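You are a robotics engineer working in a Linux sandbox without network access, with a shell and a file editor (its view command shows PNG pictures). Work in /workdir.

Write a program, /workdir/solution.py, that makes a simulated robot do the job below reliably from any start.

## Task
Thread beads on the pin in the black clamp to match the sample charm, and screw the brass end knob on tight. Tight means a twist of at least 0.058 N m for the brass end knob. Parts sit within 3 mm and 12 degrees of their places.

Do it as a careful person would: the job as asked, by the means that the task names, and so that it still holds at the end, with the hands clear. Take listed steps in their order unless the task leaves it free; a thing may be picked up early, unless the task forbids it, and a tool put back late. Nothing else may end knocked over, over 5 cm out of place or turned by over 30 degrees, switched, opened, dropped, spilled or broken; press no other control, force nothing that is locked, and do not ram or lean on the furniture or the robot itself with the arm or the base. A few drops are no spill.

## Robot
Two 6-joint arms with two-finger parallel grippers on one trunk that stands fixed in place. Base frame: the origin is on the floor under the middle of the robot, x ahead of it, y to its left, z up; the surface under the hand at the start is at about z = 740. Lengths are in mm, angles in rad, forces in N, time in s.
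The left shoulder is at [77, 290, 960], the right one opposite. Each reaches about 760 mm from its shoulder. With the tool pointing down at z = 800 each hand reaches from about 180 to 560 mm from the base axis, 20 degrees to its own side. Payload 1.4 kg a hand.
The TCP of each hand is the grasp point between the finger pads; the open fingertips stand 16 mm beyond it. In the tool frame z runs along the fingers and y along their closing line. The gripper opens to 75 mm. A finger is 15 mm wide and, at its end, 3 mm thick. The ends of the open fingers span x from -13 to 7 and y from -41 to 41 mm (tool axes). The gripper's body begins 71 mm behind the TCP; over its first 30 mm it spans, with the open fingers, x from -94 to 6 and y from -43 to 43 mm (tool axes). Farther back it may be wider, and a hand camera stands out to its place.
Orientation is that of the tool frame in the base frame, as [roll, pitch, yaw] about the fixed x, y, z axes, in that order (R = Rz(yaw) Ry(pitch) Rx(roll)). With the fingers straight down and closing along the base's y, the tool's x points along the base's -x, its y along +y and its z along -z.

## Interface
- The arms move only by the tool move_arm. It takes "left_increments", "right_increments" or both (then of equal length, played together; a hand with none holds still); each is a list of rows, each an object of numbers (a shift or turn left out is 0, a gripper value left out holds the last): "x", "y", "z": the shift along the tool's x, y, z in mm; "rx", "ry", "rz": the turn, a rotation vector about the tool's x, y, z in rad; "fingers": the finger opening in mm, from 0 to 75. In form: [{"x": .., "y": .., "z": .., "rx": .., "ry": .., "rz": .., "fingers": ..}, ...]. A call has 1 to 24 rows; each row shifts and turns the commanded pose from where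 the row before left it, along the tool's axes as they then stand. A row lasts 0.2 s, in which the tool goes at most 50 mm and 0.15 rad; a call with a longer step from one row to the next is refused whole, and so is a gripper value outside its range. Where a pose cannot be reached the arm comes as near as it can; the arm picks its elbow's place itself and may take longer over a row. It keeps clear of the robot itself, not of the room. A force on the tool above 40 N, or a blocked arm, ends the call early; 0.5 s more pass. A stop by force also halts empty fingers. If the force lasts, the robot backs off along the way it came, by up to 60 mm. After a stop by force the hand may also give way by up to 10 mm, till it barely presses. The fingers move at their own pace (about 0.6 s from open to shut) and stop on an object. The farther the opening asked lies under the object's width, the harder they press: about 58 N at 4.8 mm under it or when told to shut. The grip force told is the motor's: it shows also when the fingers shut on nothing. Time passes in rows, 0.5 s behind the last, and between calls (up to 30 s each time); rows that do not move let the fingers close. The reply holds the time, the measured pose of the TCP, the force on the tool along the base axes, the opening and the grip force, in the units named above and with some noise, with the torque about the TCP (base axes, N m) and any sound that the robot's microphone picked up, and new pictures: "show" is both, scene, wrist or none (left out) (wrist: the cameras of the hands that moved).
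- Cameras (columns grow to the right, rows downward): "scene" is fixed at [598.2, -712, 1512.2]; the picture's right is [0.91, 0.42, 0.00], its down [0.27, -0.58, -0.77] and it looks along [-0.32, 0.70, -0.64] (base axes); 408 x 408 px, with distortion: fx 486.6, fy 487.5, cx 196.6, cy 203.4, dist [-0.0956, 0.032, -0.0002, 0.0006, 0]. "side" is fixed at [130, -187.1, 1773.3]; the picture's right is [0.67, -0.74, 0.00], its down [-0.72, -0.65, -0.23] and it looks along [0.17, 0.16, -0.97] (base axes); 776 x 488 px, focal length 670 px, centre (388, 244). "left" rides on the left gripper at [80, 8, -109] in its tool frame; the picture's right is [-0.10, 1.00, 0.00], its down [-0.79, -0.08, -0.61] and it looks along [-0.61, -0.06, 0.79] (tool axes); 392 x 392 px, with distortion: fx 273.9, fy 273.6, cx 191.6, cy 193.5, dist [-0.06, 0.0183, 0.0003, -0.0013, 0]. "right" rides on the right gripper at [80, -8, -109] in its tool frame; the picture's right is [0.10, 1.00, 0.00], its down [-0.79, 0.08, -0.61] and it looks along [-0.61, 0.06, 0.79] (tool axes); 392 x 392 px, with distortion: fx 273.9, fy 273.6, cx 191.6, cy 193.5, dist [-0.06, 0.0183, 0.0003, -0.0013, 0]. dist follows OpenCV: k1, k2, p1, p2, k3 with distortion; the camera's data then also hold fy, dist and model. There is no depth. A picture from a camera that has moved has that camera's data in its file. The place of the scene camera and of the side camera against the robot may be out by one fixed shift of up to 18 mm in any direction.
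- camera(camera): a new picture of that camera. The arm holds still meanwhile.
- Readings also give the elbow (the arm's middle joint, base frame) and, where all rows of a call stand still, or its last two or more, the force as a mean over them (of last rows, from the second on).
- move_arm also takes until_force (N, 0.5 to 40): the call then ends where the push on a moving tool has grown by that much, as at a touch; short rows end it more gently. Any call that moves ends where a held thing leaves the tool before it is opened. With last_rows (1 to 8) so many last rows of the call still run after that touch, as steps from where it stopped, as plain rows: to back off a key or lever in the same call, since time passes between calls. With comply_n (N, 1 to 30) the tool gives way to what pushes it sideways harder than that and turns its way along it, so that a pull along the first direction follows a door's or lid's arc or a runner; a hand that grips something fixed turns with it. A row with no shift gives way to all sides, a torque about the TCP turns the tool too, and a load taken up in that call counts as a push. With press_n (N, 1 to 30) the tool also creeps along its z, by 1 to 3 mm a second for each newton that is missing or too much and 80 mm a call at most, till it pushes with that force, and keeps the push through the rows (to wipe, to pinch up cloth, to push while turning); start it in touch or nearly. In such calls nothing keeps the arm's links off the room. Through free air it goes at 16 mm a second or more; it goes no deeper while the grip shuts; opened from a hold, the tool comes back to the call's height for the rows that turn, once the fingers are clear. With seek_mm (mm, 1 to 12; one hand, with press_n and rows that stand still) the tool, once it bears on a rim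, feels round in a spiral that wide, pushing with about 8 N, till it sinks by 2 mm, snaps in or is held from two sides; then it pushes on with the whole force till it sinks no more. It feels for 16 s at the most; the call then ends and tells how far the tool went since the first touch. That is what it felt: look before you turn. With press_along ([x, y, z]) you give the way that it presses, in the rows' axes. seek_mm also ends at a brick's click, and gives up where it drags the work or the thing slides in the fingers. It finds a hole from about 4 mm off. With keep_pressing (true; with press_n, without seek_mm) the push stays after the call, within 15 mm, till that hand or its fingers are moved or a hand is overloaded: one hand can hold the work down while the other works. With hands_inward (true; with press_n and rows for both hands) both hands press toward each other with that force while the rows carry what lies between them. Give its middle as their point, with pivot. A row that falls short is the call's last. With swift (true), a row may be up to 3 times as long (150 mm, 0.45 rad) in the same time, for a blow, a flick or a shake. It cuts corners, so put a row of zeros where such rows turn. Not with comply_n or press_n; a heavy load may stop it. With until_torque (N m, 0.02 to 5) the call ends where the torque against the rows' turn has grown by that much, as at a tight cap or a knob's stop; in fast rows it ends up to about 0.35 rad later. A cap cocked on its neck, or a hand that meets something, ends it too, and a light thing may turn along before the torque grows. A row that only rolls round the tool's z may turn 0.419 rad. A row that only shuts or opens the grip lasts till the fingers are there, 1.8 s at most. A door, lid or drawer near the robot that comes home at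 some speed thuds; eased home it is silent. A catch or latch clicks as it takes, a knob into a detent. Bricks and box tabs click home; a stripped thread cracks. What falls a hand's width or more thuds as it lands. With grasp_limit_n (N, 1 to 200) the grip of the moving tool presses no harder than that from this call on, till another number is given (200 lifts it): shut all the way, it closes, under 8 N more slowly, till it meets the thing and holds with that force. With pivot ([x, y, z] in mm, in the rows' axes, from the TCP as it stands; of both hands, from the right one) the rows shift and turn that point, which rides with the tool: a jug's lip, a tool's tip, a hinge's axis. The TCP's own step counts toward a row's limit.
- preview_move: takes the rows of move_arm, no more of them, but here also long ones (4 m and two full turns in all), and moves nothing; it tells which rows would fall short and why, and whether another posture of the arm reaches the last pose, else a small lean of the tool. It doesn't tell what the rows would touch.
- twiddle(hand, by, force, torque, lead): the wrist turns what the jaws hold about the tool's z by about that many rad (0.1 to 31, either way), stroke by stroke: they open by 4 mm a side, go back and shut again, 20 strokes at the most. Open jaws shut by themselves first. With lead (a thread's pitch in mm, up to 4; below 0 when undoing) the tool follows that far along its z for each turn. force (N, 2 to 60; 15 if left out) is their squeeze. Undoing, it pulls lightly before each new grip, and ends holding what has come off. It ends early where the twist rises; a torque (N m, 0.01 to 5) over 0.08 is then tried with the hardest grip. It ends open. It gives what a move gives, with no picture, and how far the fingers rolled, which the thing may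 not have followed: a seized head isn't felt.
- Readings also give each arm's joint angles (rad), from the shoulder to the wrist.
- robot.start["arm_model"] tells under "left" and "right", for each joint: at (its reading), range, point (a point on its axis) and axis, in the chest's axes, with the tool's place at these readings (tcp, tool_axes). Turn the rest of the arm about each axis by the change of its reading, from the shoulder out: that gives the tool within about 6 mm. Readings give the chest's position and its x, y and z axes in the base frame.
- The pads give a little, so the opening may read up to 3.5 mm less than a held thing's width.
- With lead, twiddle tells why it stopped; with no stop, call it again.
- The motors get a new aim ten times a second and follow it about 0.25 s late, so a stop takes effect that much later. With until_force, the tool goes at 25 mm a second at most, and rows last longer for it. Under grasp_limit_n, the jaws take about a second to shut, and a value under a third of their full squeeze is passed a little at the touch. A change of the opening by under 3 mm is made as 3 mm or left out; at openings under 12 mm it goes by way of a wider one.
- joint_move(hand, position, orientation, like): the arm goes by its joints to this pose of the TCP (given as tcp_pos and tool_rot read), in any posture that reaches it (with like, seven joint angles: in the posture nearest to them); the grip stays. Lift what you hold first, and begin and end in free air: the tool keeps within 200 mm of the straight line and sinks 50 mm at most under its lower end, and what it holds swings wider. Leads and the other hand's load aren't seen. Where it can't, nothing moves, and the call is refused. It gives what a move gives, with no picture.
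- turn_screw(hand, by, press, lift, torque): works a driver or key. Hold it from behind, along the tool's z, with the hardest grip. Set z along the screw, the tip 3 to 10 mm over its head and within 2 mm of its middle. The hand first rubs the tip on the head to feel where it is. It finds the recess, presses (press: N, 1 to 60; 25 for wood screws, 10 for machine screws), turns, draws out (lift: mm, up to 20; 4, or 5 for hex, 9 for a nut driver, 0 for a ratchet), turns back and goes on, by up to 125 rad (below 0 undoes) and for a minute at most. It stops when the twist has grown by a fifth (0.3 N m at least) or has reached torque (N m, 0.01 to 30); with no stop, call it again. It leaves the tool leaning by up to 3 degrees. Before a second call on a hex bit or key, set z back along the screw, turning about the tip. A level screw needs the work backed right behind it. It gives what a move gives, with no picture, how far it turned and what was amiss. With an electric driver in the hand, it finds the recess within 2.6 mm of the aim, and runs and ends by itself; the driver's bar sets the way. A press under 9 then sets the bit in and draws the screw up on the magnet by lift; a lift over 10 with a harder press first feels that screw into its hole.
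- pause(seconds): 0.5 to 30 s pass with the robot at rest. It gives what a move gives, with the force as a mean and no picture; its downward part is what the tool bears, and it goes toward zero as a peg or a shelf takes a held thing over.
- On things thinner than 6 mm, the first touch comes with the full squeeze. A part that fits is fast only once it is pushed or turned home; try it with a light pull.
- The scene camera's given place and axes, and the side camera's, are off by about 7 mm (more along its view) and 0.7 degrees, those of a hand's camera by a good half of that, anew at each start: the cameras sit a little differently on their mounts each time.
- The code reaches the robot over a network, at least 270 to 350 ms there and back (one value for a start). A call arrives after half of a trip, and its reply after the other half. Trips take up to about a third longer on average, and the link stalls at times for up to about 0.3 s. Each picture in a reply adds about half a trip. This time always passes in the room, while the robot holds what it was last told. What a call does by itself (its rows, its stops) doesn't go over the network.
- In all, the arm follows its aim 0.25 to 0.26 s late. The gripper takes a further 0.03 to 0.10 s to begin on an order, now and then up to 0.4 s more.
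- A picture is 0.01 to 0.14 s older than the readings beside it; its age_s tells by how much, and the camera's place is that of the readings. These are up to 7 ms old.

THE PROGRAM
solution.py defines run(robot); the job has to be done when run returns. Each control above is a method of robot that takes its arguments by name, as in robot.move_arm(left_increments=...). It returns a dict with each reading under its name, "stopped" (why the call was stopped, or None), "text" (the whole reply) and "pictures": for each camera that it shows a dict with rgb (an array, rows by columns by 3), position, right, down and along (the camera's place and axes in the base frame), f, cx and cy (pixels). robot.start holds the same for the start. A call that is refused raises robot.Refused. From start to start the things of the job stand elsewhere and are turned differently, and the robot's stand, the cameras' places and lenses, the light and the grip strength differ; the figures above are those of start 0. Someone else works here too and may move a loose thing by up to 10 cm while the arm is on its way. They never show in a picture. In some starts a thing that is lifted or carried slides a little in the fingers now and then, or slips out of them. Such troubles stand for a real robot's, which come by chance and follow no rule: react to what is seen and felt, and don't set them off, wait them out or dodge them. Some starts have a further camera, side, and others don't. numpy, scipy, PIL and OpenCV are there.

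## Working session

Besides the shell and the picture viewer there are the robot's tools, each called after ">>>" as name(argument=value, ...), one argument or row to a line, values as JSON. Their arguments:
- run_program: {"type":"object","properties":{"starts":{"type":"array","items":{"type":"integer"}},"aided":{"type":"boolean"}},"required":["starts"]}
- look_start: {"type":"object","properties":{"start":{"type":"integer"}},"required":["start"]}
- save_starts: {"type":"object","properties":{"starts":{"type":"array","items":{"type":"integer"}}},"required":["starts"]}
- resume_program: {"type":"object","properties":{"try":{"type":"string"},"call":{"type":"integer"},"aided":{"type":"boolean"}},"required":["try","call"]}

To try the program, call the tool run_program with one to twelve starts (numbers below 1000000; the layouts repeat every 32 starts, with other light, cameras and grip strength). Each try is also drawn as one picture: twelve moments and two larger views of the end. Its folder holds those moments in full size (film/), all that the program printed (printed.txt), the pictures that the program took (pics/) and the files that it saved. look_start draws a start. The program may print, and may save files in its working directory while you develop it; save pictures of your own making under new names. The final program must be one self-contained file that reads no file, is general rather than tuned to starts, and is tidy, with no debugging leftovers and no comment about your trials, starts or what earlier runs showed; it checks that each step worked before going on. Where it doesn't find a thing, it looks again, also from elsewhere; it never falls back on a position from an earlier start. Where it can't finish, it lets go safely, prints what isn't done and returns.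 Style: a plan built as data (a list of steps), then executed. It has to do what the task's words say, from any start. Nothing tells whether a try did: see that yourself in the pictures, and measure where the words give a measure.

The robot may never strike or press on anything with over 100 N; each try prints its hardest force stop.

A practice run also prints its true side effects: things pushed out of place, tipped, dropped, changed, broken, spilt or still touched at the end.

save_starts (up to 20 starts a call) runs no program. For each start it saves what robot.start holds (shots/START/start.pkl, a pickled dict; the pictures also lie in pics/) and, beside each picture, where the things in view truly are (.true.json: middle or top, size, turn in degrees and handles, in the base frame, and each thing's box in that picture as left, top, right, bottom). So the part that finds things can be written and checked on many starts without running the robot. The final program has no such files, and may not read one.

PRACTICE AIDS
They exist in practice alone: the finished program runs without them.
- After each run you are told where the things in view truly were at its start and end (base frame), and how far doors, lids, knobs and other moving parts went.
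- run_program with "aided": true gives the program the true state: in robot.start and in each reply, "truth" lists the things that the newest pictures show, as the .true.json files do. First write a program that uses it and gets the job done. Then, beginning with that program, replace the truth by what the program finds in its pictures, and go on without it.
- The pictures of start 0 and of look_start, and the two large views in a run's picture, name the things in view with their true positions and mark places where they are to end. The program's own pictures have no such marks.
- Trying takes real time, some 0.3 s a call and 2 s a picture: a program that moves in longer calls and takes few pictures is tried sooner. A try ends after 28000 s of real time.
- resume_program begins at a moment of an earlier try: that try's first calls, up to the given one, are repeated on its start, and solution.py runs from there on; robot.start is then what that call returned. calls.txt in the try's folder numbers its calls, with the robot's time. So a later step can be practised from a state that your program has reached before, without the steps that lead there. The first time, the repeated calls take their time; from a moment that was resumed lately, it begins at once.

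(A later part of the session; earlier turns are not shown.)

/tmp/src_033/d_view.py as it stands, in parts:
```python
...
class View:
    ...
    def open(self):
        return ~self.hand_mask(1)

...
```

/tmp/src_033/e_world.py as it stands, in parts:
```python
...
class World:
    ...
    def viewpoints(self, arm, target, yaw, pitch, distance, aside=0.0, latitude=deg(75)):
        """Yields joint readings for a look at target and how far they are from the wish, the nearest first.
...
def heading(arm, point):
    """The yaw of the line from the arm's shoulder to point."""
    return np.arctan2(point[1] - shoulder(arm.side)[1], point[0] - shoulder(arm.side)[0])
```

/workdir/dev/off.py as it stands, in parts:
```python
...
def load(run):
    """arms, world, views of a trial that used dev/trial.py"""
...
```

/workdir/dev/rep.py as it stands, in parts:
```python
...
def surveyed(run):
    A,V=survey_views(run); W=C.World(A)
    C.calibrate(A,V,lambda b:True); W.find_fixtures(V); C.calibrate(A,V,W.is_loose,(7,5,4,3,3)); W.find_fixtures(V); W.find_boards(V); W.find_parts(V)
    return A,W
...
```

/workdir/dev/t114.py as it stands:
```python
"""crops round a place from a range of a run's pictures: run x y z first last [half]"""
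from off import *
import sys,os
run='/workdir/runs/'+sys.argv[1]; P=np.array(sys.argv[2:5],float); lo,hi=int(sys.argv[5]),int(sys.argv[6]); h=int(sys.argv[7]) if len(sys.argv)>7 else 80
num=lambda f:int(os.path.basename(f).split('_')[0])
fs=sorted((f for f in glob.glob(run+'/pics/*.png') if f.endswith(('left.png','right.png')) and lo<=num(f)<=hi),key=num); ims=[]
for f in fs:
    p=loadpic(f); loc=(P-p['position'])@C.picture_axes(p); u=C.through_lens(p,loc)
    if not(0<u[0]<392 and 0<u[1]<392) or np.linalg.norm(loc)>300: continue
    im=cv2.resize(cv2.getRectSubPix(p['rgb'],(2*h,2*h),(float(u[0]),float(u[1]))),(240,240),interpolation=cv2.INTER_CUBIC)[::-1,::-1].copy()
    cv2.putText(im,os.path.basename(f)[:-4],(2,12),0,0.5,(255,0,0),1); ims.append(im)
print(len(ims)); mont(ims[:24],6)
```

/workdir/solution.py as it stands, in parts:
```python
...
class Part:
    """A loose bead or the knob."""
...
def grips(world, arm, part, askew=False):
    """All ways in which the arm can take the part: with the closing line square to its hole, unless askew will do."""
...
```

View /workdir/runs/034_start160/film.png

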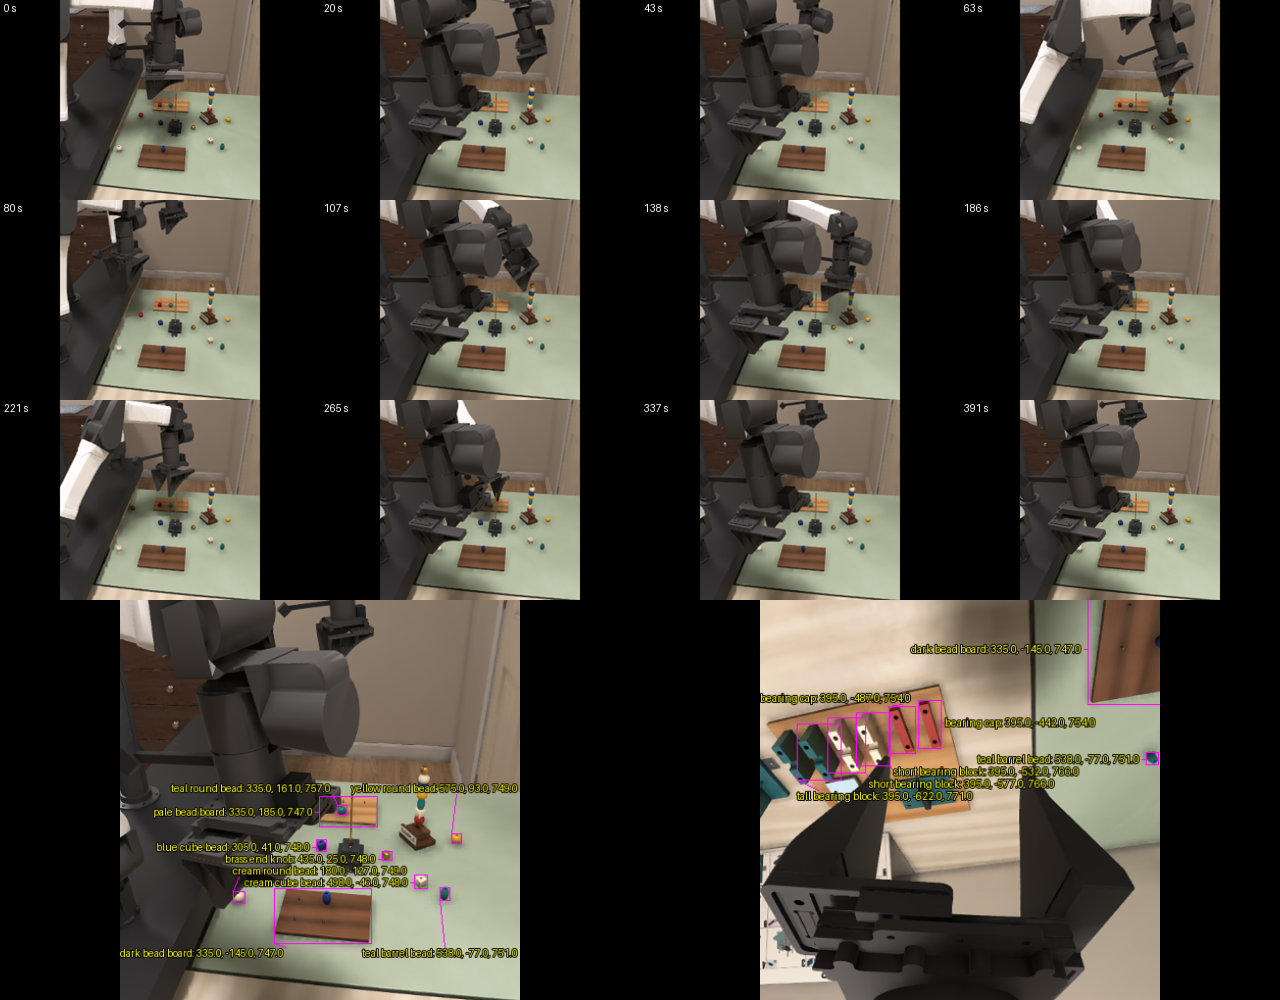

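```bash
cd /workdir; sed -n 1,46p solution.py; sed -n 112,194p solution.py; sed -n 596,607p solution.py; sed -n 786,1015p solution.py; sed -n 1383,1560p solution.py
```

```text
"""Thread beads on the clamped pin to match the sample charm and screw the end knob on tight.

Lengths are in mm, angles in rad, forces in N. Poses are true poses in the base frame:
each arm's readings are corrected by errors that it learns from its own camera.
"""
import itertools
from collections.abc import Callable
from contextlib import suppress
from copy import copy
from dataclasses import dataclass, field, replace
from functools import cached_property, lru_cache

import cv2
import numpy as np
from scipy.ndimage import map_coordinates
from scipy.optimize import least_squares
from scipy.spatial import ConvexHull
from scipy.spatial.transform import Rotation

deg = np.radians
UP = np.array([0.0, 0.0, 1.0])


class Trouble(Exception):
    """A step could not be done, or its check failed."""


class NoWay(Trouble):
    """An arm has no clear way to where it is wanted, and has not moved."""


class Missing(Trouble):
    """A part is not where it was seen."""


# ---------------------------------------------------------------- the things of the job

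TABLE = 740.0
BOARD = TABLE + 8           # top of a bead board
COLLAR = TABLE + 41.5       # where the first bead rests on the pin
PIN_TIP = TABLE + 160
SAMPLE_TOP = TABLE + 171
HOLE = 2.25                 # radius of a bead's hole
WORK_AREA = np.array([[130.0, -420.0], [770.0, 420.0]])




def aim(yaw, pitch):
    """Tool axes with a level closing line, the fingers leaning by pitch toward yaw."""
    return turn(2, yaw) @ turn(1, -np.asarray(pitch)) @ FINGERS_DOWN


def shoulder(side):
    return np.array([60.0, 300.0 * side, 960.0])


def chain(side, joints):
    """The places of the first five joints and of the motor that juts from the wrist, and the TCP's place and axes."""
    place, axes, places = shoulder(side), np.eye(3), []
    for (offset, axis), angle in zip(LINKS, np.moveaxis(joints, -1, 0)):
        place = place + axes @ np.array(offset, float)
        places.append(place + (len(places) == 5) * 57 * axes[..., 0])
        axes = axes @ turn(axis, angle)
    axes = axes @ FINGERS_DOWN
    return places, place + axes @ WRIST_TO_TCP, axes


def forward(side, joints):
    return chain(side, joints)[1:]


def inverse(side, place, axes):
    """Joint angles for TCP poses; NaN where a pose is too far."""
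    wrist = place - axes @ WRIST_TO_TCP - shoulder(side)
    swing = np.arctan2(wrist[..., 1], wrist[..., 0])
    rest = turn(2, -swing) @ axes @ FINGERS_DOWN
    nod = np.arctan2(rest[..., 0, 2], rest[..., 2, 2])
    out = np.hypot(wrist[..., 0], wrist[..., 1]) - 20 + 74 * np.sin(nod)
    up = wrist[..., 2] + 74 * np.cos(nod)
    upper, lower = 264.0, np.hypot(245, 60)
    cosine = (out ** 2 + up ** 2 - upper ** 2 - lower ** 2) / (2 * upper * lower)
    bend = np.arccos(np.where(np.abs(cosine) <= 1, cosine, np.nan))
    lean = np.arctan2(out, up) - np.arctan2(lower * np.sin(bend), upper + lower * np.cos(bend))
    elbow = bend - np.arctan2(245, 60)
    return np.stack([swing, lean, elbow, nod - lean - elbow,
                     -np.arcsin(np.clip(rest[..., 1, 2], -1, 1)),
                     np.arctan2(rest[..., 1, 0], rest[..., 1, 1])], -1)


def sag(joints):
    """How much farther than their motors the arm's weight turns the links."""
    lean, elbow, nod, tilt = np.moveaxis(joints[..., 1:5], -1, 0)
    out = 0.264 * np.sin(lean) + 0.252 * np.cos(lean + elbow - 0.24) - 0.37
    none = np.zeros_like(out)
    droop = [none, 1.82 * out, none + 0.3, -0.86 * np.sin(lean + elbow + nod), -0.57 * np.sin(tilt), none]
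    return deg(np.stack(droop, -1))


def joint_room(joints):
    """The least angle left to a joint's limit; below zero where out of reach."""
    return np.nan_to_num(np.minimum(joints - LOWEST, HIGHEST - joints).min(-1), nan=-1.0)


def box(xs, ys, zs):
    return np.array(list(itertools.product(xs, ys, zs)), float)


@lru_cache(None)
def hand_pieces(opening):
    """The hand as convex pieces, each given by its corners in tool axes; the fingers first."""
    tip = [(7, 3, 16), (-6, 3, 16), (7, 14, -30), (-55, 20, -30)]
    root = [(7, 14, -30), (-55, 20, -30), (7, 33, -60), (-96, 33, -50), (7, 33, -71), (-96, 33, -71)]
    fingers = [np.array([(x, side * (opening / 2 + y), z) for x, thick, z in piece for y in (0, thick)])
               for piece in (tip, root) for side in (-1, 1)]
    return fingers + [box((-94, 7), (-45, 45), (-101, -58)),       # rails
                      box((-78, -10), (-33, 33), (-195, -101)),    # motor and wrist
                      box((-10, 102), (-22, 22), (-140, -102))]    # camera on its stick


# ---------------------------------------------------------------- moving an arm

FRICTION = deg([0.33, 1.05, 1.05, 0.8, 0.8, 0.75])   # by this much a moving joint trails its aim
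JERK = deg([0.08, 0.2, 0.5, 0.2, 0.2, 0.2])          # scatter of a joint's smallest steps
PLAY = deg([0.14, 0.05, 0.04, 0.03, 0.15, 0.10])     # slack between motor and link
PUSH = deg(2.4)                                       # a shoulder this far behind its aim is bearing on something
WIDE = 75.0


        table, board = self.masks["table"][ring].mean(), self.masks["board"][ring].mean()
        if table + board < 0.62:
            return None
        yellowness = self.arm.table_tint[1] - np.percentile(self.raw_tint[inside > 0, 1], 25)
        return Blob(self, colour, np.array([moments["m10"], moments["m01"]]) / moments["m00"], hull,
                    board > 0.55 * table, yellowness)


def in_work_area(points):
    return ((points[..., :2] > WORK_AREA[0]) & (points[..., :2] < WORK_AREA[1])).all(-1)


def hand_faces(opening):
    return [np.unique(ConvexHull(piece).equations.round(4), axis=0) for piece in hand_pieces(opening)]


@lru_cache(None)
def hand_points(opening):
    """Points that fill the hand, in tool axes."""
    grid = box(np.arange(-110, 111, 22), np.arange(-55, 56, 22), np.arange(-183, 20, 22))
    outside = np.min([(grid @ faces[:, :3].T + faces[:, 3]).max(1) for faces in hand_faces(opening)], axis=0)
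    return np.vstack([grid[(outside < 6) & (outside > -20)], *hand_pieces(opening)[:2]])


class World:
    """What stands on the table, and how far an arm keeps from it."""

    def __init__(self, arms):
        self.arms = arms
        self.pin = self.sample = None
        self.stack_top = COLLAR
        self.boards, self.parts = [], []
        self.bare_spots = np.zeros((0, 2))

    def other(self, arm):
        return self.arms[arm is self.arms[0]]

    def find_fixtures(self, views):
        black = [cv2.dilate((view.masks["black"] & view.free).astype(np.uint8), disc(4)) for view in views]
        wire = [thin_lines(view) for view in views], np.linspace(COLLAR + 15, PIN_TIP - 8, 5)
        beads = [bead_colours(view) for view in views], np.linspace(COLLAR, PIN_TIP - 20, 5)
        colours = [strong_colours(view) for view in views], np.linspace(COLLAR + 8, SAMPLE_TOP - 8, 7)
        ground = [near_table(view) for view in views], [TABLE]
        self.pin, pin_score = best_column(views, [wire, (black, [TABLE + 18])], self.pin)
        self.sample, sample_score = best_column(views, [beads, colours, ground], self.sample)
        if pin_score < 0.12:
            raise Trouble("the pin in its clamp is not in sight")
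        if sample_score < 0.1:
            raise Trouble("the sample charm is not in sight")

    def find_boards(self, views):
        wood = floor_plan(views, "board", BOARD)
        mask = ((wood > 0.15) & (wood > floor_plan(views, "table", BOARD))).astype(np.uint8)
        mask = cv2.morphologyEx(cv2.morphologyEx(mask, cv2.MORPH_CLOSE, disc(3)), cv2.MORPH_OPEN, disc(3))
        self.boards = []
        for contour in cv2.findContours(mask, cv2.RETR_EXTERNAL, cv2.CHAIN_APPROX_SIMPLE)[0]:
            corners = cv2.boxPoints(cv2.minAreaRect(contour))[:, ::-1] * CELL + WORK_AREA[0]
            short, long = sorted(np.diff(corners[:3], axis=0), key=np.linalg.norm)
            if np.abs(np.linalg.norm([short, long], axis=1) - 2 * BOARD_HALF).max() < 25:
                self.boards.append((corners.mean(0), unit(np.array([short, long]))))

    def find_bare_spots(self, views):
        """Places on the table, well away from its edges and from the boards."""
        cells = box(*(np.arange(*span, CELL) for span in WORK_AREA.T), [TABLE])
        top = floor_plan(views, "table", TABLE) > 0.62
        top |= (self.floor(cells) == BOARD).reshape(top.shape)
        top = np.pad(cv2.morphologyEx(top.astype(np.uint8), cv2.MORPH_OPEN, disc(4)), 40)
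        inland = cv2.distanceTransform(cv2.morphologyEx(top, cv2.MORPH_CLOSE, disc(30)), cv2.DIST_L2, 5)[40:-40, 40:-40]
        spots = box(np.arange(270, 601, 30), np.arange(-300, 301, 30), [TABLE])
        cells = ((spots[:, :2] - WORK_AREA[0]) / CELL).astype(int)
        self.bare_spots = spots[(inland[tuple(cells.T)] * CELL > 55) & (self.floor(spots, 35) == TABLE), :2]

    def free_spots(self, without):
        """The bare spots with the most room round them, now that parts may have come or gone."""
        things = [(self.pin, 60), (self.sample, 50)]
        things += [(part.middle[:2], 10) for part in self.parts if part is not without]
        room = np.min([np.linalg.norm(self.bare_spots - place, axis=1) - radius for place, radius in things], axis=0)
        return self.bare_spots[room > min(45, 0.8 * room.max(initial=0))]

    def floor(self, points, margin=0.0):
        """The height of the table or the board under points; above everything while nothing is known."""
        height = np.full(points.shape[:-1], TABLE if self.pin is not None else SAMPLE_TOP + 25)
        for middle, axes in self.boards:
            height[(np.abs((points[..., :2] - middle) @ axes.T) < BOARD_HALF + margin).all(-1)] = BOARD
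        return height

    def is_loose(self, blob):
        """Whether a blob is neither a bit of the clamp nor of a charm."""
        place, camera = blob.place(), blob.view.camera()[0]
        if (np.abs(place[:2] - self.pin) < (26, 56)).all() or np.linalg.norm(place[:2] - self.sample) < 36:
            return False
        columns = np.vstack([upright(self.sample, np.arange(TABLE + 15, SAMPLE_TOP, 6)),
                             upright(self.pin, np.arange(COLLAR, self.stack_top, 6))])
        return np.linalg.norm(np.cross(columns - camera, unit(place - camera)), axis=1).min() > 17

    def find_parts(self, views):
        """Gather the blobs that several views agree on, and note those that are not known yet."""
        blobs = [blob for view in views for blob in view.blobs if self.is_loose(blob)]
        places = np.array([blob.place() for blob in blobs]).reshape(-1, 3)
        colours = np.array([blob.colour for blob in blobs])
        apart = np.linalg.norm(places[:, None, :2] - places[:, :2], axis=-1)
        alike, left = (apart < 10) & (colours[:, None] == colours), np.ones(len(blobs), bool)
        while (alike & left)[left].sum(1).max(initial=0) >= 2:
            first = ((alike & left).sum(1) * left).argmax()
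            group = np.flatnonzero(alike[first] & left)
            new = Part(colours[first], np.median(places[group], axis=0), np.median([blobs[i].size() for i in group]),
                       np.median([blobs[i].yellowness for i in group]))
            if not any(old.colour == new.colour and np.linalg.norm(old.middle - new.middle) < 14 for old in self.parts):
                self.parts.append(new)
            left &= ~(apart[first] < np.where(colours == colours[first], 24, 14))

    def obstacles(self, arm, without):
        """Balls (x, y, z, radius) that cover the things, with the room that each needs."""
        groups = [(box([BEAM_FRONT - 12], np.arange(-400, 401, 20), [BEAM_TOP - 12]), 20),
                  (upright(shoulder(arm.side), [880, 930, 980]), 55)]
        if self.pin is not None:
            groups += [(np.r_[self.pin, TABLE] + places, radius) for places, radius in CLAMP]
            groups += [(upright(self.sample, np.linspace(TABLE + 20, SAMPLE_TOP - 9, 12)), 16),
                       (upright(self.sample + 22 * turn(2, deg(np.arange(0, 360, 45)))[:, :2, 0], [TABLE + 10]), 20)]
            if "pin" not in without:
                groups += [(upright(self.pin, np.arange(self.stack_top - 8, COLLAR - 8, -12)), 15),
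                           (upright(self.pin, np.arange(PIN_TIP - 1, self.stack_top, -8)), 7)]
        groups += [(part.middle, 12) for part in self.parts if part not in without]
        groups += [(upright(middle + PEGS @ axes, [BOARD + 3]), 6) for middle, axes in self.boards]
        other = self.other(arm)
        if other not in without:
            links, (place, axes) = chain(other.side, other.joints)[0], other.pose()
            groups += [(np.linspace(*links[2:4], 5), 74), (links[5], 55),
                       (place + hand_points(round(other.opening)) @ axes.T - 10 * UP, 22)]
        return np.vstack([np.pad(np.reshape(points, (-1, 3)), ((0, 0), (0, 1)), constant_values=radius)
                          for points, radius in groups])

    def clearance(self, arm, joints, opening=None, without=(), graze=False):
        """The room to spare round the arm at each row of joint readings; below zero it is too near something.

        With graze, fingertips that just clear the ground count as clear.
        """
        if len(joints) > BATCH:
            return np.concatenate([self.clearance(arm, joints[first:first + BATCH], opening, without, graze)
                                   for first in range(0, len(joints), BATCH)])
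        opening = round(arm.opening if opening is None else opening)
        balls = self.obstacles(arm, without)
        links, tcp, axes = chain(arm.side, joints + sag(joints) + arm.errors[:6])
        tcp = tcp + arm.errors[6:9]
        local = (balls[:, :3] - tcp[:, None]) @ axes
        room = [((local @ faces[:, :3].T + faces[:, 3]).max(-1) - balls[:, 3]).min(-1) for faces in hand_faces(opening)]
        for point, radius in [*((point, 50) for point in np.linspace(*links[2:4], 5)[1:]), (links[5], 40)]:
            apart = np.linalg.norm(balls[:, :3] - (point + arm.errors[6:9])[:, None], axis=-1)
            room.append((apart - balls[:, 3]).min(-1) - radius)
        room.append(np.linalg.norm((links[4] - shoulder(arm.side))[:, :2], axis=1) - FOLDED)
        corners = np.vstack(hand_pieces(opening))
        points = tcp[:, None] + corners @ axes.swapaxes(1, 2)
        ground = np.maximum((points[..., 0] < BEAM_FRONT + 5) * (BEAM_TOP + 5), self.floor(points, 4))
        over = points[..., 2] - ground - np.where(corners[:, 2] > 0, 0, 4)
        room.append(np.where(graze & (corners[:, 2] > 0) & (over > 0.5), np.inf, over).min(-1))
        return np.min(room, axis=0)

    def route(self, arm, goal, without=()):
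        """Joint waypoints from where the arm is to goal that keep clear of everything."""
        pair = np.array([arm.joints, goal])
        ends, slack = arm.pose(pair)[0], np.minimum(self.clearance(arm, pair, without=without), 7) - 2
        random = np.random.default_rng(0)

        def is_clear(start, end, growth):
            """Whether the joints can go straight; the room asked grows with the distance from the route's ends."""
            far = np.linalg.norm(np.diff(forward(arm.side, np.linspace(start, end, 5))[0], axis=0), axis=1).sum()
            path = np.linspace(start, end, int(far / 10 + np.abs(end - start).max() / 0.08) + 2)
            away = np.linalg.norm(arm.pose(path)[0][:, None] - ends, axis=-1)
            needed = np.minimum((slack + growth * away).min(1), LEEWAY)
            return all((self.clearance(arm, path[some], without=without) >= needed[some]).all()
                       for some in (slice(0, None, 5), slice(None)))

        def exits(joints, growth, count):
            place, axes = arm.pose(joints)
            ways = np.array([UP, UP, -axes[:, 2], -axes[:, 2] * (1, 1, 0)])[np.arange(count) % 4]
            shifts = unit(random.normal(size=(count, 3)) * random.uniform(0.05, 0.9, (count, 1)) + ways)
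            tips = np.outer(random.normal(0.1, 0.2, count), np.cross(place - shoulder(arm.side), UP) / 450)
            vias = arm.solve(place + shifts * random.uniform(20, 230, (count, 1)),
                             Rotation.from_rotvec(tips).as_matrix() @ axes)
            vias = vias[joint_room(vias) > 0.05]
            vias = vias[self.clearance(arm, vias, without=without) > LEEWAY] if len(vias) else vias
            return [joints] + [via for via in vias if is_clear(joints, via, growth)]

        if is_clear(*pair, 0.2):
            return pair[1:]
        for growth, count in ((0.2, 70), (0.07, 250), (0.015, 250)):
            paths = [np.array([pair[0], out, back, pair[1]])
                     for out, back in itertools.product(*(exits(joints, growth, count) for joints in pair))]
            paths.sort(key=lambda path: np.linalg.norm(np.diff(path, axis=0) * (4, 4, 3, 2, 2, 1), axis=1).sum())
            for path in paths[:60] + paths[60::max(1, len(paths) // 150)]:
                if is_clear(path[1], path[2], growth):
                    return np.array([b for a, b in itertools.pairwise(path) if np.any(a != b)])
        raise NoWay(f"the {arm.name} arm has no clear way")

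    def in_sight(self, arm, joints, target, without=()):
        """For rows of joint readings: whether nothing stands between the camera and target."""
        balls = self.obstacles(arm, without)
        balls = balls[np.linalg.norm(balls[:, :3] - target, axis=1) > balls[:, 3] + 14]
        rays, middles = arm.camera(joints)[0] - target, balls[:, :3] - target
        line = target + np.linspace(0, 1, 20)[:, None, None] * rays
        past_beam = ((line[..., 0] > BEAM_FRONT + 10) | (line[..., 2] > BEAM_TOP + 8))[1:].all(0)
        reach = unit(rays) @ middles.T
        nearest = np.clip(reach, 0, np.linalg.norm(rays, axis=1)[:, None])
        return past_beam & ((middles ** 2).sum(1) - nearest * (2 * reach - nearest) > (balls[:, 3] + 3.5) ** 2).all(1)

    def viewpoints(self, arm, target, yaw, pitch, distance, aside=0.0, latitude=deg(75)):
        """Yields joint readings for a look at target and how far they are from the wish, the nearest first.

        aside rolls the hand out of the level; latitude is how far the yaw may differ.
        """
        changes = box(np.linspace(-latitude, latitude, 13), deg(np.arange(-30, 61, 6)), np.arange(0, 260, 20))
        cost = np.linalg.norm(changes / (latitude / 3, deg(15), 50), axis=1)
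        yaws, pitches, distances = (changes + (yaw, pitch, distance)).T
        axes = aim(yaws, pitches) @ turn(0, aside)
        held = arm.mount()[0] * (1, 0, 1) + np.outer(distances, SIGHT_LINE)
        options = arm.solve(target - np.einsum("nij,nj->ni", axes, held), axes)
        cost = cost + 2 * (options[:, 2] < STRETCHED)
        if self.sample is not None and target[2] > COLLAR and np.linalg.norm(target[:2] - self.sample) > 30:
            behind = (self.sample - target[:2]) @ turn(2, yaws)[:, :2, :2]
            cost = cost + 2 * ((behind[:, 0] > 0) & (np.abs(behind[:, 1]) < 40))
        order = np.argsort(cost)
        order = order[joint_room(options[order]) > deg(3)]
        for first in range(0, len(order), 100):
            some = order[first:first + 100]
            good = (self.clearance(arm, options[some]) > LEEWAY - 2) & self.in_sight(arm, options[some], target)
            if good.any():
                yield options[some[good][0]], cost[some[good][0]]

    def route_to_view(self, arm, *wish, **options):
        """Joint waypoints to the best of the viewpoints that the arm can get to."""
        for joints, _ in itertools.islice(self.viewpoints(arm, *wish, **options), 5):
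            with suppress(NoWay):
                return self.route(arm, joints)
        raise NoWay(f"the {arm.name} hand finds no place to look from")


def heading(arm, point):
    """The yaw of the line from the arm's shoulder to point."""
    return np.arctan2(point[1] - shoulder(arm.side)[1], point[0] - shoulder(arm.side)[0])


# ---------------------------------------------------------------- measuring a part from close by

HOVER = 35.0                                  # over a part on the table, or over the pin
PITCHES = deg(np.arange(-32, 49, 4))
WATCH = deg(137)                              # the best angle between the two hands' lines of sight at the pin
STEEPEST = deg(6)                             # with less pitch, a held part hides the pin from the hand's camera
RIGHTING = deg(18)                            # a part that is put down less tilted than this stands up
KNOB_HOLD = np.array([1.5, 0.0, 9.5])         # where the knob lies between the fingers that turn it
KNOB_OPENING = 34.0
CROWDED = 4.5                                 # how much of the margin round things may be given up as a last resort


@dataclass(eq=False)
class Grip:
    """A way to take a part; once it is taken, how it sits in the hand."""
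    arm: Arm
    part: Part
    yaw: float
    pitch: float
    held: np.ndarray        # the part's middle, in tool axes
    opening: float
    cost: float

    @property
    def axes(self):
        return aim(self.yaw, self.pitch)

    @cached_property
    def part_axes(self):
        """The part's axes in the tool frame."""
        return self.axes.T @ self.part.axes

    @property
    def mouth(self):
        """The lower end of an upright part's hole, in tool axes."""
        return self.held - self.part.shape.below * self.part_axes[:, 2]


def rest_height(shape, axes):
    """How high a shape's middle lies when it rests turned like this."""
    return -(shape.corners @ axes[2]).min()


def hold_point(height, pitch):
    """Where between the pads to hold a middle that lies this high, so that the fingertips just clear the ground."""
    across = 1.5 + np.sin(pitch)
    corner = np.maximum((7 - across) * np.sin(pitch), (-6 - across) * np.sin(pitch))
    deep = np.maximum(16 - (height - 2.2 - corner) / np.cos(pitch), 9.5)
    return np.stack([across, np.zeros_like(across), deep], -1)


def pose_cost(world, arm, middles, axes, held, opening, without, rises):
    """What speaks against bringing tool points held to middles and to rises over them; infinite where impossible."""
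    places = middles - np.einsum("nij,nj->ni", axes, np.broadcast_to(held, (len(axes), 3)))
    stack = np.array([arm.solve(places + rise * UP, axes) for rise in rises])
    limit = joint_room(stack).min(0)
    room = np.full(len(axes), -np.inf)
    able = limit > deg(3)
    if able.any():
        without = (*without, world.other(arm))
        room[able] = np.min([world.clearance(arm, joints[able], opening, without, graze=True) for joints in stack], 0)
    cramp = 7 * np.exp(-room.clip(-CROWDED) / 5) + 20 * (room < 0)
    cost = cramp + 3 * np.exp(-limit.clip(0) / deg(6)) + 0.5 * (stack[0, :, 4:] ** 2).sum(1)
    return np.where(room > -CROWDED, cost, np.inf)


def grips(world, arm, part, askew=False):
    """All ways in which the arm can take the part: with the closing line square to its hole, unless askew will do."""
    if part.shape is CUBE:
        side = part.axes[:, np.abs(part.axes[2]).argmin()]
        yaws = np.arctan2(side[1], side[0]) + deg(np.add.outer([0, 90, 180, 270], [0, -14, 14][:1 + 2 * askew]).ravel())
    elif part.is_upright:
        yaws = deg(np.arange(-180, 180, 2 if askew else 5))
    else:
        turns = np.arange(0, 360, 10) if askew and part.shape is not BARREL else [0, -10, 10, 180, 170, 190]
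        yaws = np.arctan2(part.axes[1, 2], part.axes[0, 2]) + deg(turns)
    yaws, pitches, _ = box(yaws, PITCHES, [0]).T
    height = rest_height(part.shape, part.axes)
    middle = np.r_[part.middle[:2], world.floor(part.middle[None])[0] + height]
    held = hold_point(height, pitches)
    doubt = sum(3 * np.exp(-(wrap(yaws - old.yaw) / deg(25)) ** 2 - ((pitches - old.pitch) / deg(20)) ** 2)
                for old in part.tried if old.arm is arm)
    found, axes = [], aim(yaws, pitches)
    for rise in (0, HOVER):
        joints = arm.solve(middle + rise * UP - np.einsum("nij,nj->ni", axes, held), axes)
        doubt = doubt + 20 * ~world.in_sight(arm, joints, middle, (part, world.other(arm)))
    for spare, penalty in ((14, 0), (8, 1.5)):
        opening = part.shape.width + spare
        costs = pose_cost(world, arm, middle, axes, held, opening, (part,), (0, 15, HOVER))
        costs = costs + penalty + doubt + 0.3 * (held[:, 2] - 9.5)
        found += [Grip(arm, part, yaws[i], pitches[i], held[i], opening, costs[i])
                  for i in np.flatnonzero(costs < np.inf)]
    return found


def pin_yaw(world, arm, shape, pitch, held):
    """The best yaw at which to hold a part over the pin, across the other hand's line of sight, and its cost."""
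    wish = (heading(arm, world.pin) + heading(world.other(arm), world.pin)) / 2 - arm.side * WATCH / 2
    yaws = wish + deg(np.arange(-60, 61, 10))
    middle = np.r_[world.pin, PIN_TIP + shape.below]
    costs = pose_cost(world, arm, middle, aim(yaws, pitch), held, shape.width + 14, ("pin",), (0, HOVER, -20))
    behind = (world.sample - world.pin) @ turn(2, yaws)[:, :2, :2]
    costs = costs + 2 * ((behind[:, 0] > 0) & (np.abs(behind[:, 1]) < 40))
    costs = costs + ((yaws - wish) / deg(25)) ** 2 + ((pitch - deg(20)) / deg(25)) ** 2
    return yaws[costs.argmin()], costs.min() if pitch > STEEPEST else np.inf


def grip_for_pin(world, part):
    """The best grip of an upright part that also serves at the pin; None unless it is among the easier grips."""
    options = sorted((grip for arm in world.arms for grip in grips(world, arm, part)), key=lambda grip: grip.cost)
    best, least, at_pin = None, np.inf, {}
    for grip in itertools.takewhile(lambda grip: grip.cost < options[0].cost + 4, options):
        if (grip.arm, grip.pitch) not in at_pin:
            at_pin[grip.arm, grip.pitch] = pin_yaw(world, grip.arm, part.shape, grip.pitch, grip.held)[1]
        if grip.cost + at_pin[grip.arm, grip.pitch] < least:
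            best, least = grip, grip.cost + at_pin[grip.arm, grip.pitch]
    return best


def is_barred(world, part):
    """Whether a full pin would make a part much harder to take than it is now."""
    full = copy(world)
    full.stack_top = PIN_TIP - 8
    now, later = (min((grip.cost for arm in world.arms for grip in grips(state, arm, part, askew=True)), default=np.inf)
                  for state in (world, full))
    return later > now + 3


@dataclass
class Berth:
    """Where on the table, and with the hand turned how, a held part is put down."""
    spot: np.ndarray
    yaw: float
    pitch: float
    cost: float


def berths(world, part):
    """For each arm and pitch, the best berths: for a part that will stand, and for one that must be tipped further.

    From the first the pin is easy to reach; at the second the hand can also take the opposite pitch.
    """
    spots, shape, swings = world.free_spots(part), part.shape, deg(np.arange(-60, 61, 30))
    if not len(spots):
        raise Trouble("the table has no free spot")
    middles = np.repeat(np.c_[spots, np.full(len(spots), TABLE + shape.below)], len(swings), axis=0)
    yaws = {arm: heading(arm, middles.T) + np.tile(swings, len(spots)) for arm in world.arms}
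    costs, onward, found = {}, 30.0, {}
    for arm, pitch in itertools.product(world.arms, PITCHES):
        axes, held = aim(yaws[arm], pitch), hold_point(shape.below, pitch)
        costs[arm, pitch] = pose_cost(world, arm, middles, axes, held, shape.width + 14, (part,), (0, HOVER))
        again = np.sort(costs[arm, pitch].reshape(len(spots), -1))[:, 1]
        onward = np.minimum(onward, again + pin_yaw(world, arm, shape, pitch, held)[1])
    for (arm, pitch), cost in costs.items():
        both_ways = (costs[arm, PITCHES[1]] + costs[arm, PITCHES[-1]]).clip(max=30)
        found[arm, pitch] = [Berth(middles[total.argmin(), :2], yaws[arm][total.argmin()], pitch, total.min())
                             for total in (cost + np.repeat(onward, len(swings)), cost + both_ways)]
    return found


def best_berth(grip, options):
    """The berth that leaves the gripped part the most upright, and what speaks against it."""
    rises = aim(0, PITCHES)[:, 2] @ grip.part_axes[:, 2]
    tilts = np.arccos(np.clip(rises if grip.part.shape is KNOB else np.abs(rises), -1, 1))
    chosen = [options[grip.arm, pitch][int(tilt > RIGHTING)] for pitch, tilt in zip(PITCHES, tilts)]
    costs = np.array([berth.cost for berth in chosen]) + tilts / deg(5) + 8 * (tilts > RIGHTING)
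    return chosen[costs.argmin()], costs.min()


def grip_for_table(world, part):
    """The best grip with which to stand a part up, or to bring it nearer to hand."""
    options = berths(world, part)
    costs = {grip: 2 * grip.cost + best_berth(grip, options)[1]
             for arm in world.arms for grip in grips(world, arm, part, askew=True)}
    if min(costs.values(), default=np.inf) == np.inf:
        raise Trouble(f"neither hand can take the {part.colour} part where it lies")
    return min(costs, key=costs.get)
```

```bash
cd /workdir/dev; cat rep.py; python t114.py 034_start160 172 130 749 60 175 130
```

```text
"""replay the survey of any run from its pictures"""
from off import *
import os
class Start:
    def __init__(s,run):
        n=int(run.split('start')[1]); s.start=dict(start(n%32)); s.start['pictures']=dict(s.start['pictures'])
def survey_views(run):
    run='/workdir/runs/'+run; n=int(run.split('start')[1]); A=arms(n); V=[]
    fs=sorted((f for f in glob.glob(run+'/pics/*.png') if f.endswith(('left.png','right.png')) and not os.path.basename(f).startswith('000')),key=lambda f:int(os.path.basename(f).split('_')[0]))
    for a in A:
        own=[]
        while fs and fs[0].endswith(a.name+'.png') and len(own)<13:
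            p=loadpic(fs.pop(0)); ax=C.picture_axes(p)@a.camera_axes.T
            a.joints=C.inverse(a.side,p['position']-ax@a.camera_place,ax); own.append(C.View(a,p))
        a.table_tint=C.table_tint(own); V+=own
    return A,V
def surveyed(run):
    A,V=survey_views(run); W=C.World(A)
    C.calibrate(A,V,lambda b:True); W.find_fixtures(V); C.calibrate(A,V,W.is_loose,(7,5,4,3,3)); W.find_fixtures(V); W.find_boards(V); W.find_parts(V)
    return A,W
def view_of(run,A,n,opening=75):
    f=glob.glob('/workdir/runs/%s/pics/%03d_*t.png'%(run,n))[0]; a=A[f.endswith('right.png')]; p=loadpic(f); ax=C.picture_axes(p)@a.camera_axes.T
    a.joints=C.inverse(a.side,p['position']-ax@a.camera_place,ax); a.opening=opening; return C.View(a,p)
def by_size(v,shape,mid,axes,colour):
    mid=C.place_in(v,shape,mid,axes,9,colour)[0]; cam=v.camera()[0]
    for _ in range(5):
        px,nm=C.outline(v,shape,mid,axes); sh,sw,mis,tr=C.fit_outline(v,px,nm)
        r=((px-v.project(mid))*nm).sum(1).mean(); mid=C.moved_to(v,mid,v.project(mid)+sh); mid=cam+(mid-cam)*r/(r+sw)
    return mid,tr.mean()
8
```

View /workdir/dev/m.png

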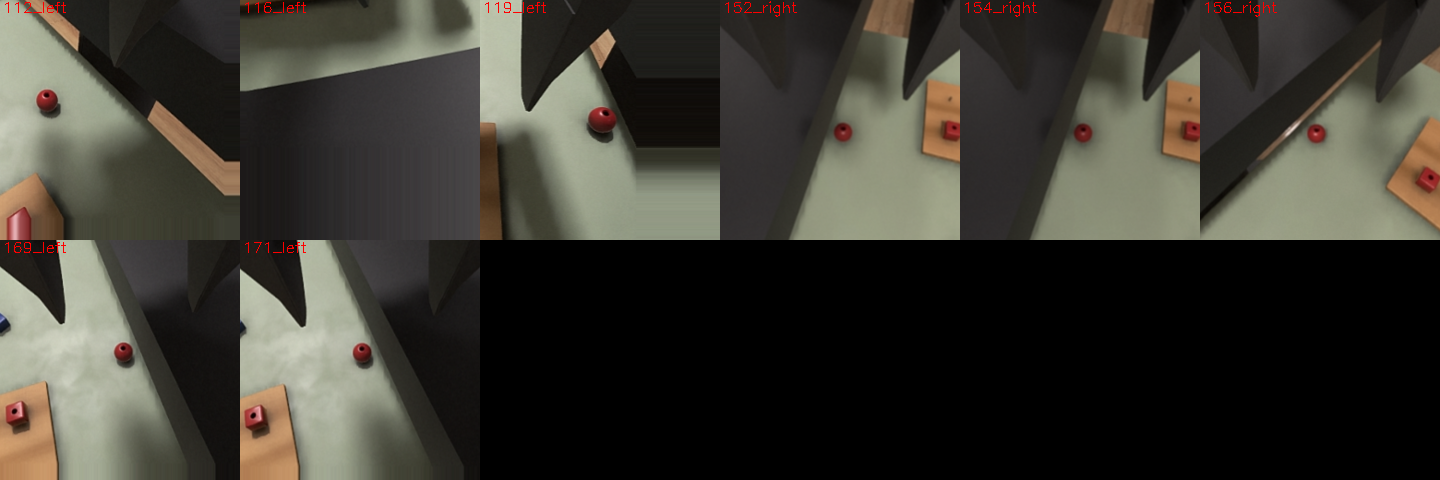

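```bash
cd /workdir/dev; grep -n "^BEAM\|^FOLDED\|^LEEWAY\|^LOWEST\|^HIGHEST\|^STRETCHED\|^SIGHT_LINE\|^LINKS\|^WRIST" -A0 ../solution.py; sed -n 76,94p ../solution.py; sed -n 1603,1706p ../solution.py; cat > t121.py <<'EOF'
from rep import *
import time
A,W=surveyed('034_start160')
print('pin',W.pin,'errors',[np.round(a.errors[6:9],1) for a in A])
for p in W.parts: print(p.colour,p.middle.round())
for a in A: a.joints=C.PARKED*(a.side,1,1,1,1,1)
W.parts=[p for p in W.parts if not(p.colour=='red' and p.middle[0]<250)]
for y in (0,60,100,130,160,200,250,300):
    row=[]
    for x in (150,160,170,180,190,200):
        part=C.Part('red',np.array([x,y,749.]),shape=C.ROUND,axes=np.eye(3))
        g=[g for a in A for g in C.grips(W,a,part,askew=True)]
        b=min(g,key=lambda g:g.cost) if g else None
        row.append('   none         ' if b is None else '%s %4.0f %3.0f c%4.1f'%(b.arm.name[0],np.degrees(b.yaw),np.degrees(b.pitch),b.cost))
    print(y,' | '.join(row))
EOF
timeout 500 python t121.py
```

```text
86:LINKS = (((0, 0, 0), 2), ((20, 0, 0), 1), ((0, 0, 264), 1), ((245, 0, 60), 1),
--
88:WRIST_TO_TCP = np.array([44.0, 0.0, 166.3])
--
90:LOWEST = np.array([-2.583, -1.536, -1.03, -3.107, -1.536, -2.059])
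91:HIGHEST = np.array([2.583, 2.059, 1.483, -0.035, 1.536, 2.059])
92:BEAM_FRONT, BEAM_TOP = 160.0, 852.0             # the platform that carries the arms
--
703:FOLDED = 150.0                          # a wrist this near its shoulder's axis is at the robot itself
704:STRETCHED = deg(-50)                    # with a straighter elbow, the readings tell the camera's place less well
--
706:LEEWAY = 20.0                           # room round a travelling arm
707:SIGHT_LINE = turn(1, deg(-23)) @ UP     # in tool axes, from the camera past the fingertips
CUBE = Shape("cube", 16, 8, 8)
BARREL = Shape("barrel", 15, 11, 11, np.array([(7.2 - 2.3 * z * z, 10.8 * z) for z in np.linspace(-1, 1, 7)]))
KNOB = Shape("knob", 17, 8.3, 8.5, np.array([(3.6, -8.35), (5.5, -7.4), (7, -5.9), (8.2, -4), (8.6, -2.1), (8.6, 2.2),
                                             (8.2, 4), (7, 5.8), (5.2, 7.3), (3, 8.25), (0, 8.45)]))
BEAD_SHAPES = (ROUND, CUBE, BARREL)


# ---------------------------------------------------------------- the arms' geometry

SIDES = {"left": 1.0, "right": -1.0}
LINKS = (((0, 0, 0), 2), ((20, 0, 0), 1), ((0, 0, 264), 1), ((245, 0, 60), 1),
         ((0, 0, -74), 0), ((0, 0, 0), 2))     # offset to each joint, and its axis
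WRIST_TO_TCP = np.array([44.0, 0.0, 166.3])
FINGERS_DOWN = np.diag([-1.0, 1.0, -1.0])
LOWEST = np.array([-2.583, -1.536, -1.03, -3.107, -1.536, -2.059])
HIGHEST = np.array([2.583, 2.059, 1.483, -0.035, 1.536, 2.059])
BEAM_FRONT, BEAM_TOP = 160.0, 852.0             # the platform that carries the arms


def identify(world, part, views):
    """Learn a lying part's shape, axes and place from pictures of it, leaving out those that disagree."""
    spots = {view: colour_spot(view, part.colour, part.middle, 14) for view in views}
    views = [view for view in views if spots[view][1] > 0.05]
    while len(views) >= 2:
        shape, axes, places = recognise(views, [moved_to(view, part.middle, spots[view][0]) for view in views],
                                        part.colour, BEAD_SHAPES + (KNOB,) * (part.colour == "gold"))
        clear = np.median([clearness(view, shape, place, axes, part.colour) for view, place in zip(views, places)])
        height = world.floor(part.middle[None])[0] + rest_height(shape, axes)
        middle, misses = meet(views, places, np.r_[part.middle[:2], height], (10, 10, 0.5))
        if clear > CLEAR and misses.max() < 3 + 0.5 * len(views):
            part.shape, part.axes, part.middle = shape, axes, middle
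            return
        del views[misses.argmax()]
    raise Missing(f"the {part.colour} part is no longer where it was")


def sight(arm, part, span, spread):
    """Correct a lying part's place by one more picture, which is returned."""
    view = arm.look()
    pixel, fill = colour_spot(view, part.colour, part.middle, span)
    places = [place_in(view, part.shape, start, part.axes, reach, part.colour)[0]
              for start, reach in ((moved_to(view, part.middle, pixel), 5), (part.middle, 9))]
    scores = [clearness(view, part.shape, place, part.axes, part.colour) for place in places]
    if fill < 0.1 and max(scores) < CLEAR:
        raise Missing(f"the {part.colour} part is no longer where it was")
    part.middle = meet([view], [places[np.argmax(scores)]], part.middle, spread)[0]
    return view


def touch_down(arm, middle, held):
    """Lower the tool point held toward middle till the hand, or what it holds, bears on the ground."""
    for rise in (4, -3, -8):
        arm.settle(middle + rise * UP - 5 * arm.sinking_way(held) * (1, 1, 0), held, (1.5, 1.5, 2.5), tries=4)
        if not arm.sink(11, held):
            return
    raise Trouble("the fingers find no ground")


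def centre_on(grip, lowest):
    """Bring the open fingers' middle onto the part, which lies between them already, but not below lowest."""
    arm, part = grip.arm, grip.part
    for _ in range(4):
        goal = np.r_[part.middle[:2], max(part.middle[2], lowest)]
        arm.settle(goal, grip.held, shares(grip.yaw, 1.3, 0.3, 1.1), tries=12)
        sight(arm, part, 4, (1, 1, 2))
        miss = shares(grip.yaw, 2, 0.5, 2.5) @ (part.middle - arm.point(grip.held))
        if np.abs(miss).max() < 1:
            return
    if (np.abs(miss) > (1.7, 4, 1.7)).any():
        raise Trouble(f"the fingers do not get round the {part.colour} part")


def squared(axes):
    """A cube's axes in the tool frame once the pads lie flat on it."""
    normal = axes[:, np.abs(axes[1]).argmax()]
    return Rotation.from_rotvec(np.cross(normal, (0, np.sign(normal[1]), 0))).as_matrix() @ axes


def grasp(grip):
    """From over the part: bring the fingers round it and shut them.

    A flat line of sight tells distance ill, so the part's place is the median of three guesses: the one so far,
    the steepest picture's once the ground has been felt, and the one from the part's apparent size.
    """
    arm, part, expected = grip.arm, grip.part, grip.part.middle
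    steep = sight(arm, part, 14, (4, 4, 1.5))
    if np.linalg.norm(part.middle - expected) > 7 and len(part.tried) < 3:
        raise Trouble(f"the {part.colour} part has been moved, and may have rolled over")
    pixel = steep.project(part.middle)
    for rise in (18, 7):
        arm.line(part.middle + rise * UP, grip.axes, grip.held, step=8)
        near = sight(arm, part, 6, (2, 2, 0.7))
    touch_down(arm, part.middle, grip.held)
    height = lowest_fingertip(arm) + rest_height(part.shape, part.axes)
    if abs(height - part.middle[2]) < 12:
        guesses = (part.middle, steep.on_level(pixel[None], height)[0],
                   place_by_size(near, part.shape, part.middle, part.axes))
        part.middle = np.r_[np.median(guesses, axis=0)[:2], height]
        sight(arm, part, 12, (2.5, 2.5, 1.2))
    if abs(height - part.middle[2]) > 4:
        raise Trouble("the fingers bear on something")
    centre_on(grip, height - 0.8)
    place, axes = arm.pose()
    grip.held, grip.part_axes = (part.middle - place) @ axes * (1, 0, 1), axes.T @ part.axes
    if part.shape is CUBE:
        grip.part_axes = squared(grip.part_axes)
    width = arm.fingers(0, FIRM if part.shape is KNOB else (LIGHT + FIRM) / 2)
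    if abs(width - part.shape.width + 0.8) > 2.5:
        raise Trouble(f"the fingers did not close on the {part.colour} part as they should")


def check_hold(grip, view, is_new=False):
    """See how the part sits between the fingers; returns its place. Except in a new hold, a slide must show clearly."""
    part, (place, axes) = grip.part, grip.arm.pose(view.joints)
    if grip.arm.reading("width") < part.shape.width - 4:
        raise Trouble(f"the {part.colour} part has slipped from the fingers")
    middle = place + axes @ grip.held
    (seen, fault), (slid, slid_fault) = (place_in(view, part.shape, middle, axes @ grip.part_axes, span, part.colour)
                                         for span in (0, 10))
    seen = slid if slid_fault < (fault if is_new else min(fault - 0.08, 0.6 * fault)) else seen
    grip.held = (seen - place) @ axes
    return seen

pin [364.  19.] errors [array([ 3.4, -1. ,  1.6]), array([-6.5, -4. ,  2.2])]
blue [303.  40. 749.]
teal [537. -76. 749.]
cream [496. -46. 749.]
red [284. 161. 757.]
gold [570.  92. 749.]
gold [431.  23. 749.]
red [214.  81. 749.]
teal [332. 161. 757.]
blue [ 336. -126.  757.]
cream [ 179. -131.  749.]
0    none          |    none          |    none          | l  -16 -28 c 1.4 | l  -18 -24 c 1.0 | l  -18 -16 c 0.8
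60    none          |    none          |    none          | r   22 -28 c 4.7 | l  -28 -20 c 2.0 | r   16 -16 c 1.0
100    none          |    none          |    none          | r  -18 -28 c 2.4 | r  -24 -24 c 3.2 | r   -6 -20 c 1.8
130    none          |    none          |    none          | r  -20 -28 c 3.7 | r  -22 -24 c 2.2 | l  -18 -16 c 1.4
160    none          |    none          |    none          | l    0 -28 c 5.8 | l    0 -24 c 3.4 | l  -40 -20 c 2.3
200    none          |    none          |    none          | l   12 -28 c 5.8 | l   14 -24 c 2.0 | l   18 -20 c 1.1
250    none          |    none          |    none          | l   22 -32 c 2.7 | l   22 -24 c 0.9 | l   22 -20 c 0.6
300    none          |    none          |    none          | l    0 -28 c 1.3 | l    4 -28 c 1.0 | l    0 -24 c 0.7
```

```bash
cd /workdir/dev; cat > t122.py <<'EOF'
from rep import *
A,W=surveyed('034_start160')
for a in A: a.joints=C.PARKED*(a.side,1,1,1,1,1)
W.parts=[p for p in W.parts if not(p.colour=='red' and p.middle[0]<250)]
C.PITCHES=np.radians(np.arange(-56,49,4))
for y in (0,60,100,130,160,200,250,300):
    row=[]
    for x in (150,155,160,165,170,175,180):
        part=C.Part('red',np.array([x,y,749.]),shape=C.ROUND,axes=np.eye(3))
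        g=[g for a in A for g in C.grips(W,a,part,askew=True)]
        b=min(g,key=lambda g:g.cost) if g else None
        row.append('   none         ' if b is None else '%s %4.0f %3.0f c%4.1f'%(b.arm.name[0],np.degrees(b.yaw),np.degrees(b.pitch),b.cost))
    print(y,' | '.join(row))
for x in (155,160,165,168,172,176):
    t=np.array([x,130,749.])
    print(x,[[round(float(next(W.viewpoints(a,t,C.heading(a,t)+s,np.radians(5),170),(None,np.inf))[1]),1) for s in np.radians([-75,-50,0,50,75])] for a in A])
EOF
timeout 500 python t122.py; python - <<'EOF'
import glob,json,numpy as np
xs=[]
for f in glob.glob('/workdir/shots/*/pics/*.true.json'):
    t=json.load(open(f))
    t=t if isinstance(t,list) else t.get('things',t)
    for it in (t if isinstance(t,list) else []):
        if 'bead' in it.get('name','') and 'board' not in it['name'] or 'knob' in it.get('name',''):
            m=it.get('middle') or it.get('top'); xs.append((round(m[0]),round(m[1]),f.split('/')[3],it['name']))
xs=sorted(set(xs)); print(len(xs),xs[:14])
EOF
```

```text
0    none          |    none          |    none          |    none          |    none          | l    6 -32 c 5.2 | l  -16 -28 c 1.4
60    none          |    none          |    none          |    none          |    none          | r   -6 -32 c 7.3 | r   22 -28 c 4.7
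100    none          |    none          |    none          |    none          |    none          | l   -2 -32 c30.4 | r  -18 -28 c 2.4
130    none          |    none          |    none          |    none          |    none          | l    2 -16 c41.2 | r  -20 -28 c 3.7
160    none          |    none          |    none          |    none          |    none          | l   -4 -16 c41.2 | l    0 -28 c 5.8
200    none          |    none          |    none          |    none          |    none          | l   -2 -16 c41.1 | l   12 -28 c 5.8
250    none          |    none          |    none          |    none          |    none          | l    6 -32 c30.2 | l   22 -32 c 2.7
300    none          |    none          |    none          |    none          |    none          | l    4 -32 c 2.6 | l    0 -28 c 1.3
155 [[inf, inf, inf, inf, inf], [inf, inf, inf, inf, inf]]
160 [[inf, inf, inf, inf, inf], [inf, inf, 4.0, 2.7, 2.3]]
165 [[2.2, 2.6, 3.8, inf, inf], [inf, inf, 3.5, 2.5, 2.0]]
168 [[2.2, 2.4, 3.1, inf, inf], [inf, 4.1, 2.9, 2.4, 2.0]]
172 [[2.2, 2.4, 2.8, 2.0, 2.0], [2.1, 2.5, 2.5, 2.4, 2.0]]
176 [[2.1, 2.4, 2.7, 2.0, 2.0], [2.1, 2.5, 2.5, 2.3, 1.9]]
Traceback (most recent call last):
  File "<stdin>", line 8, in <module>
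TypeError: 'NoneType' object is not subscriptable
```

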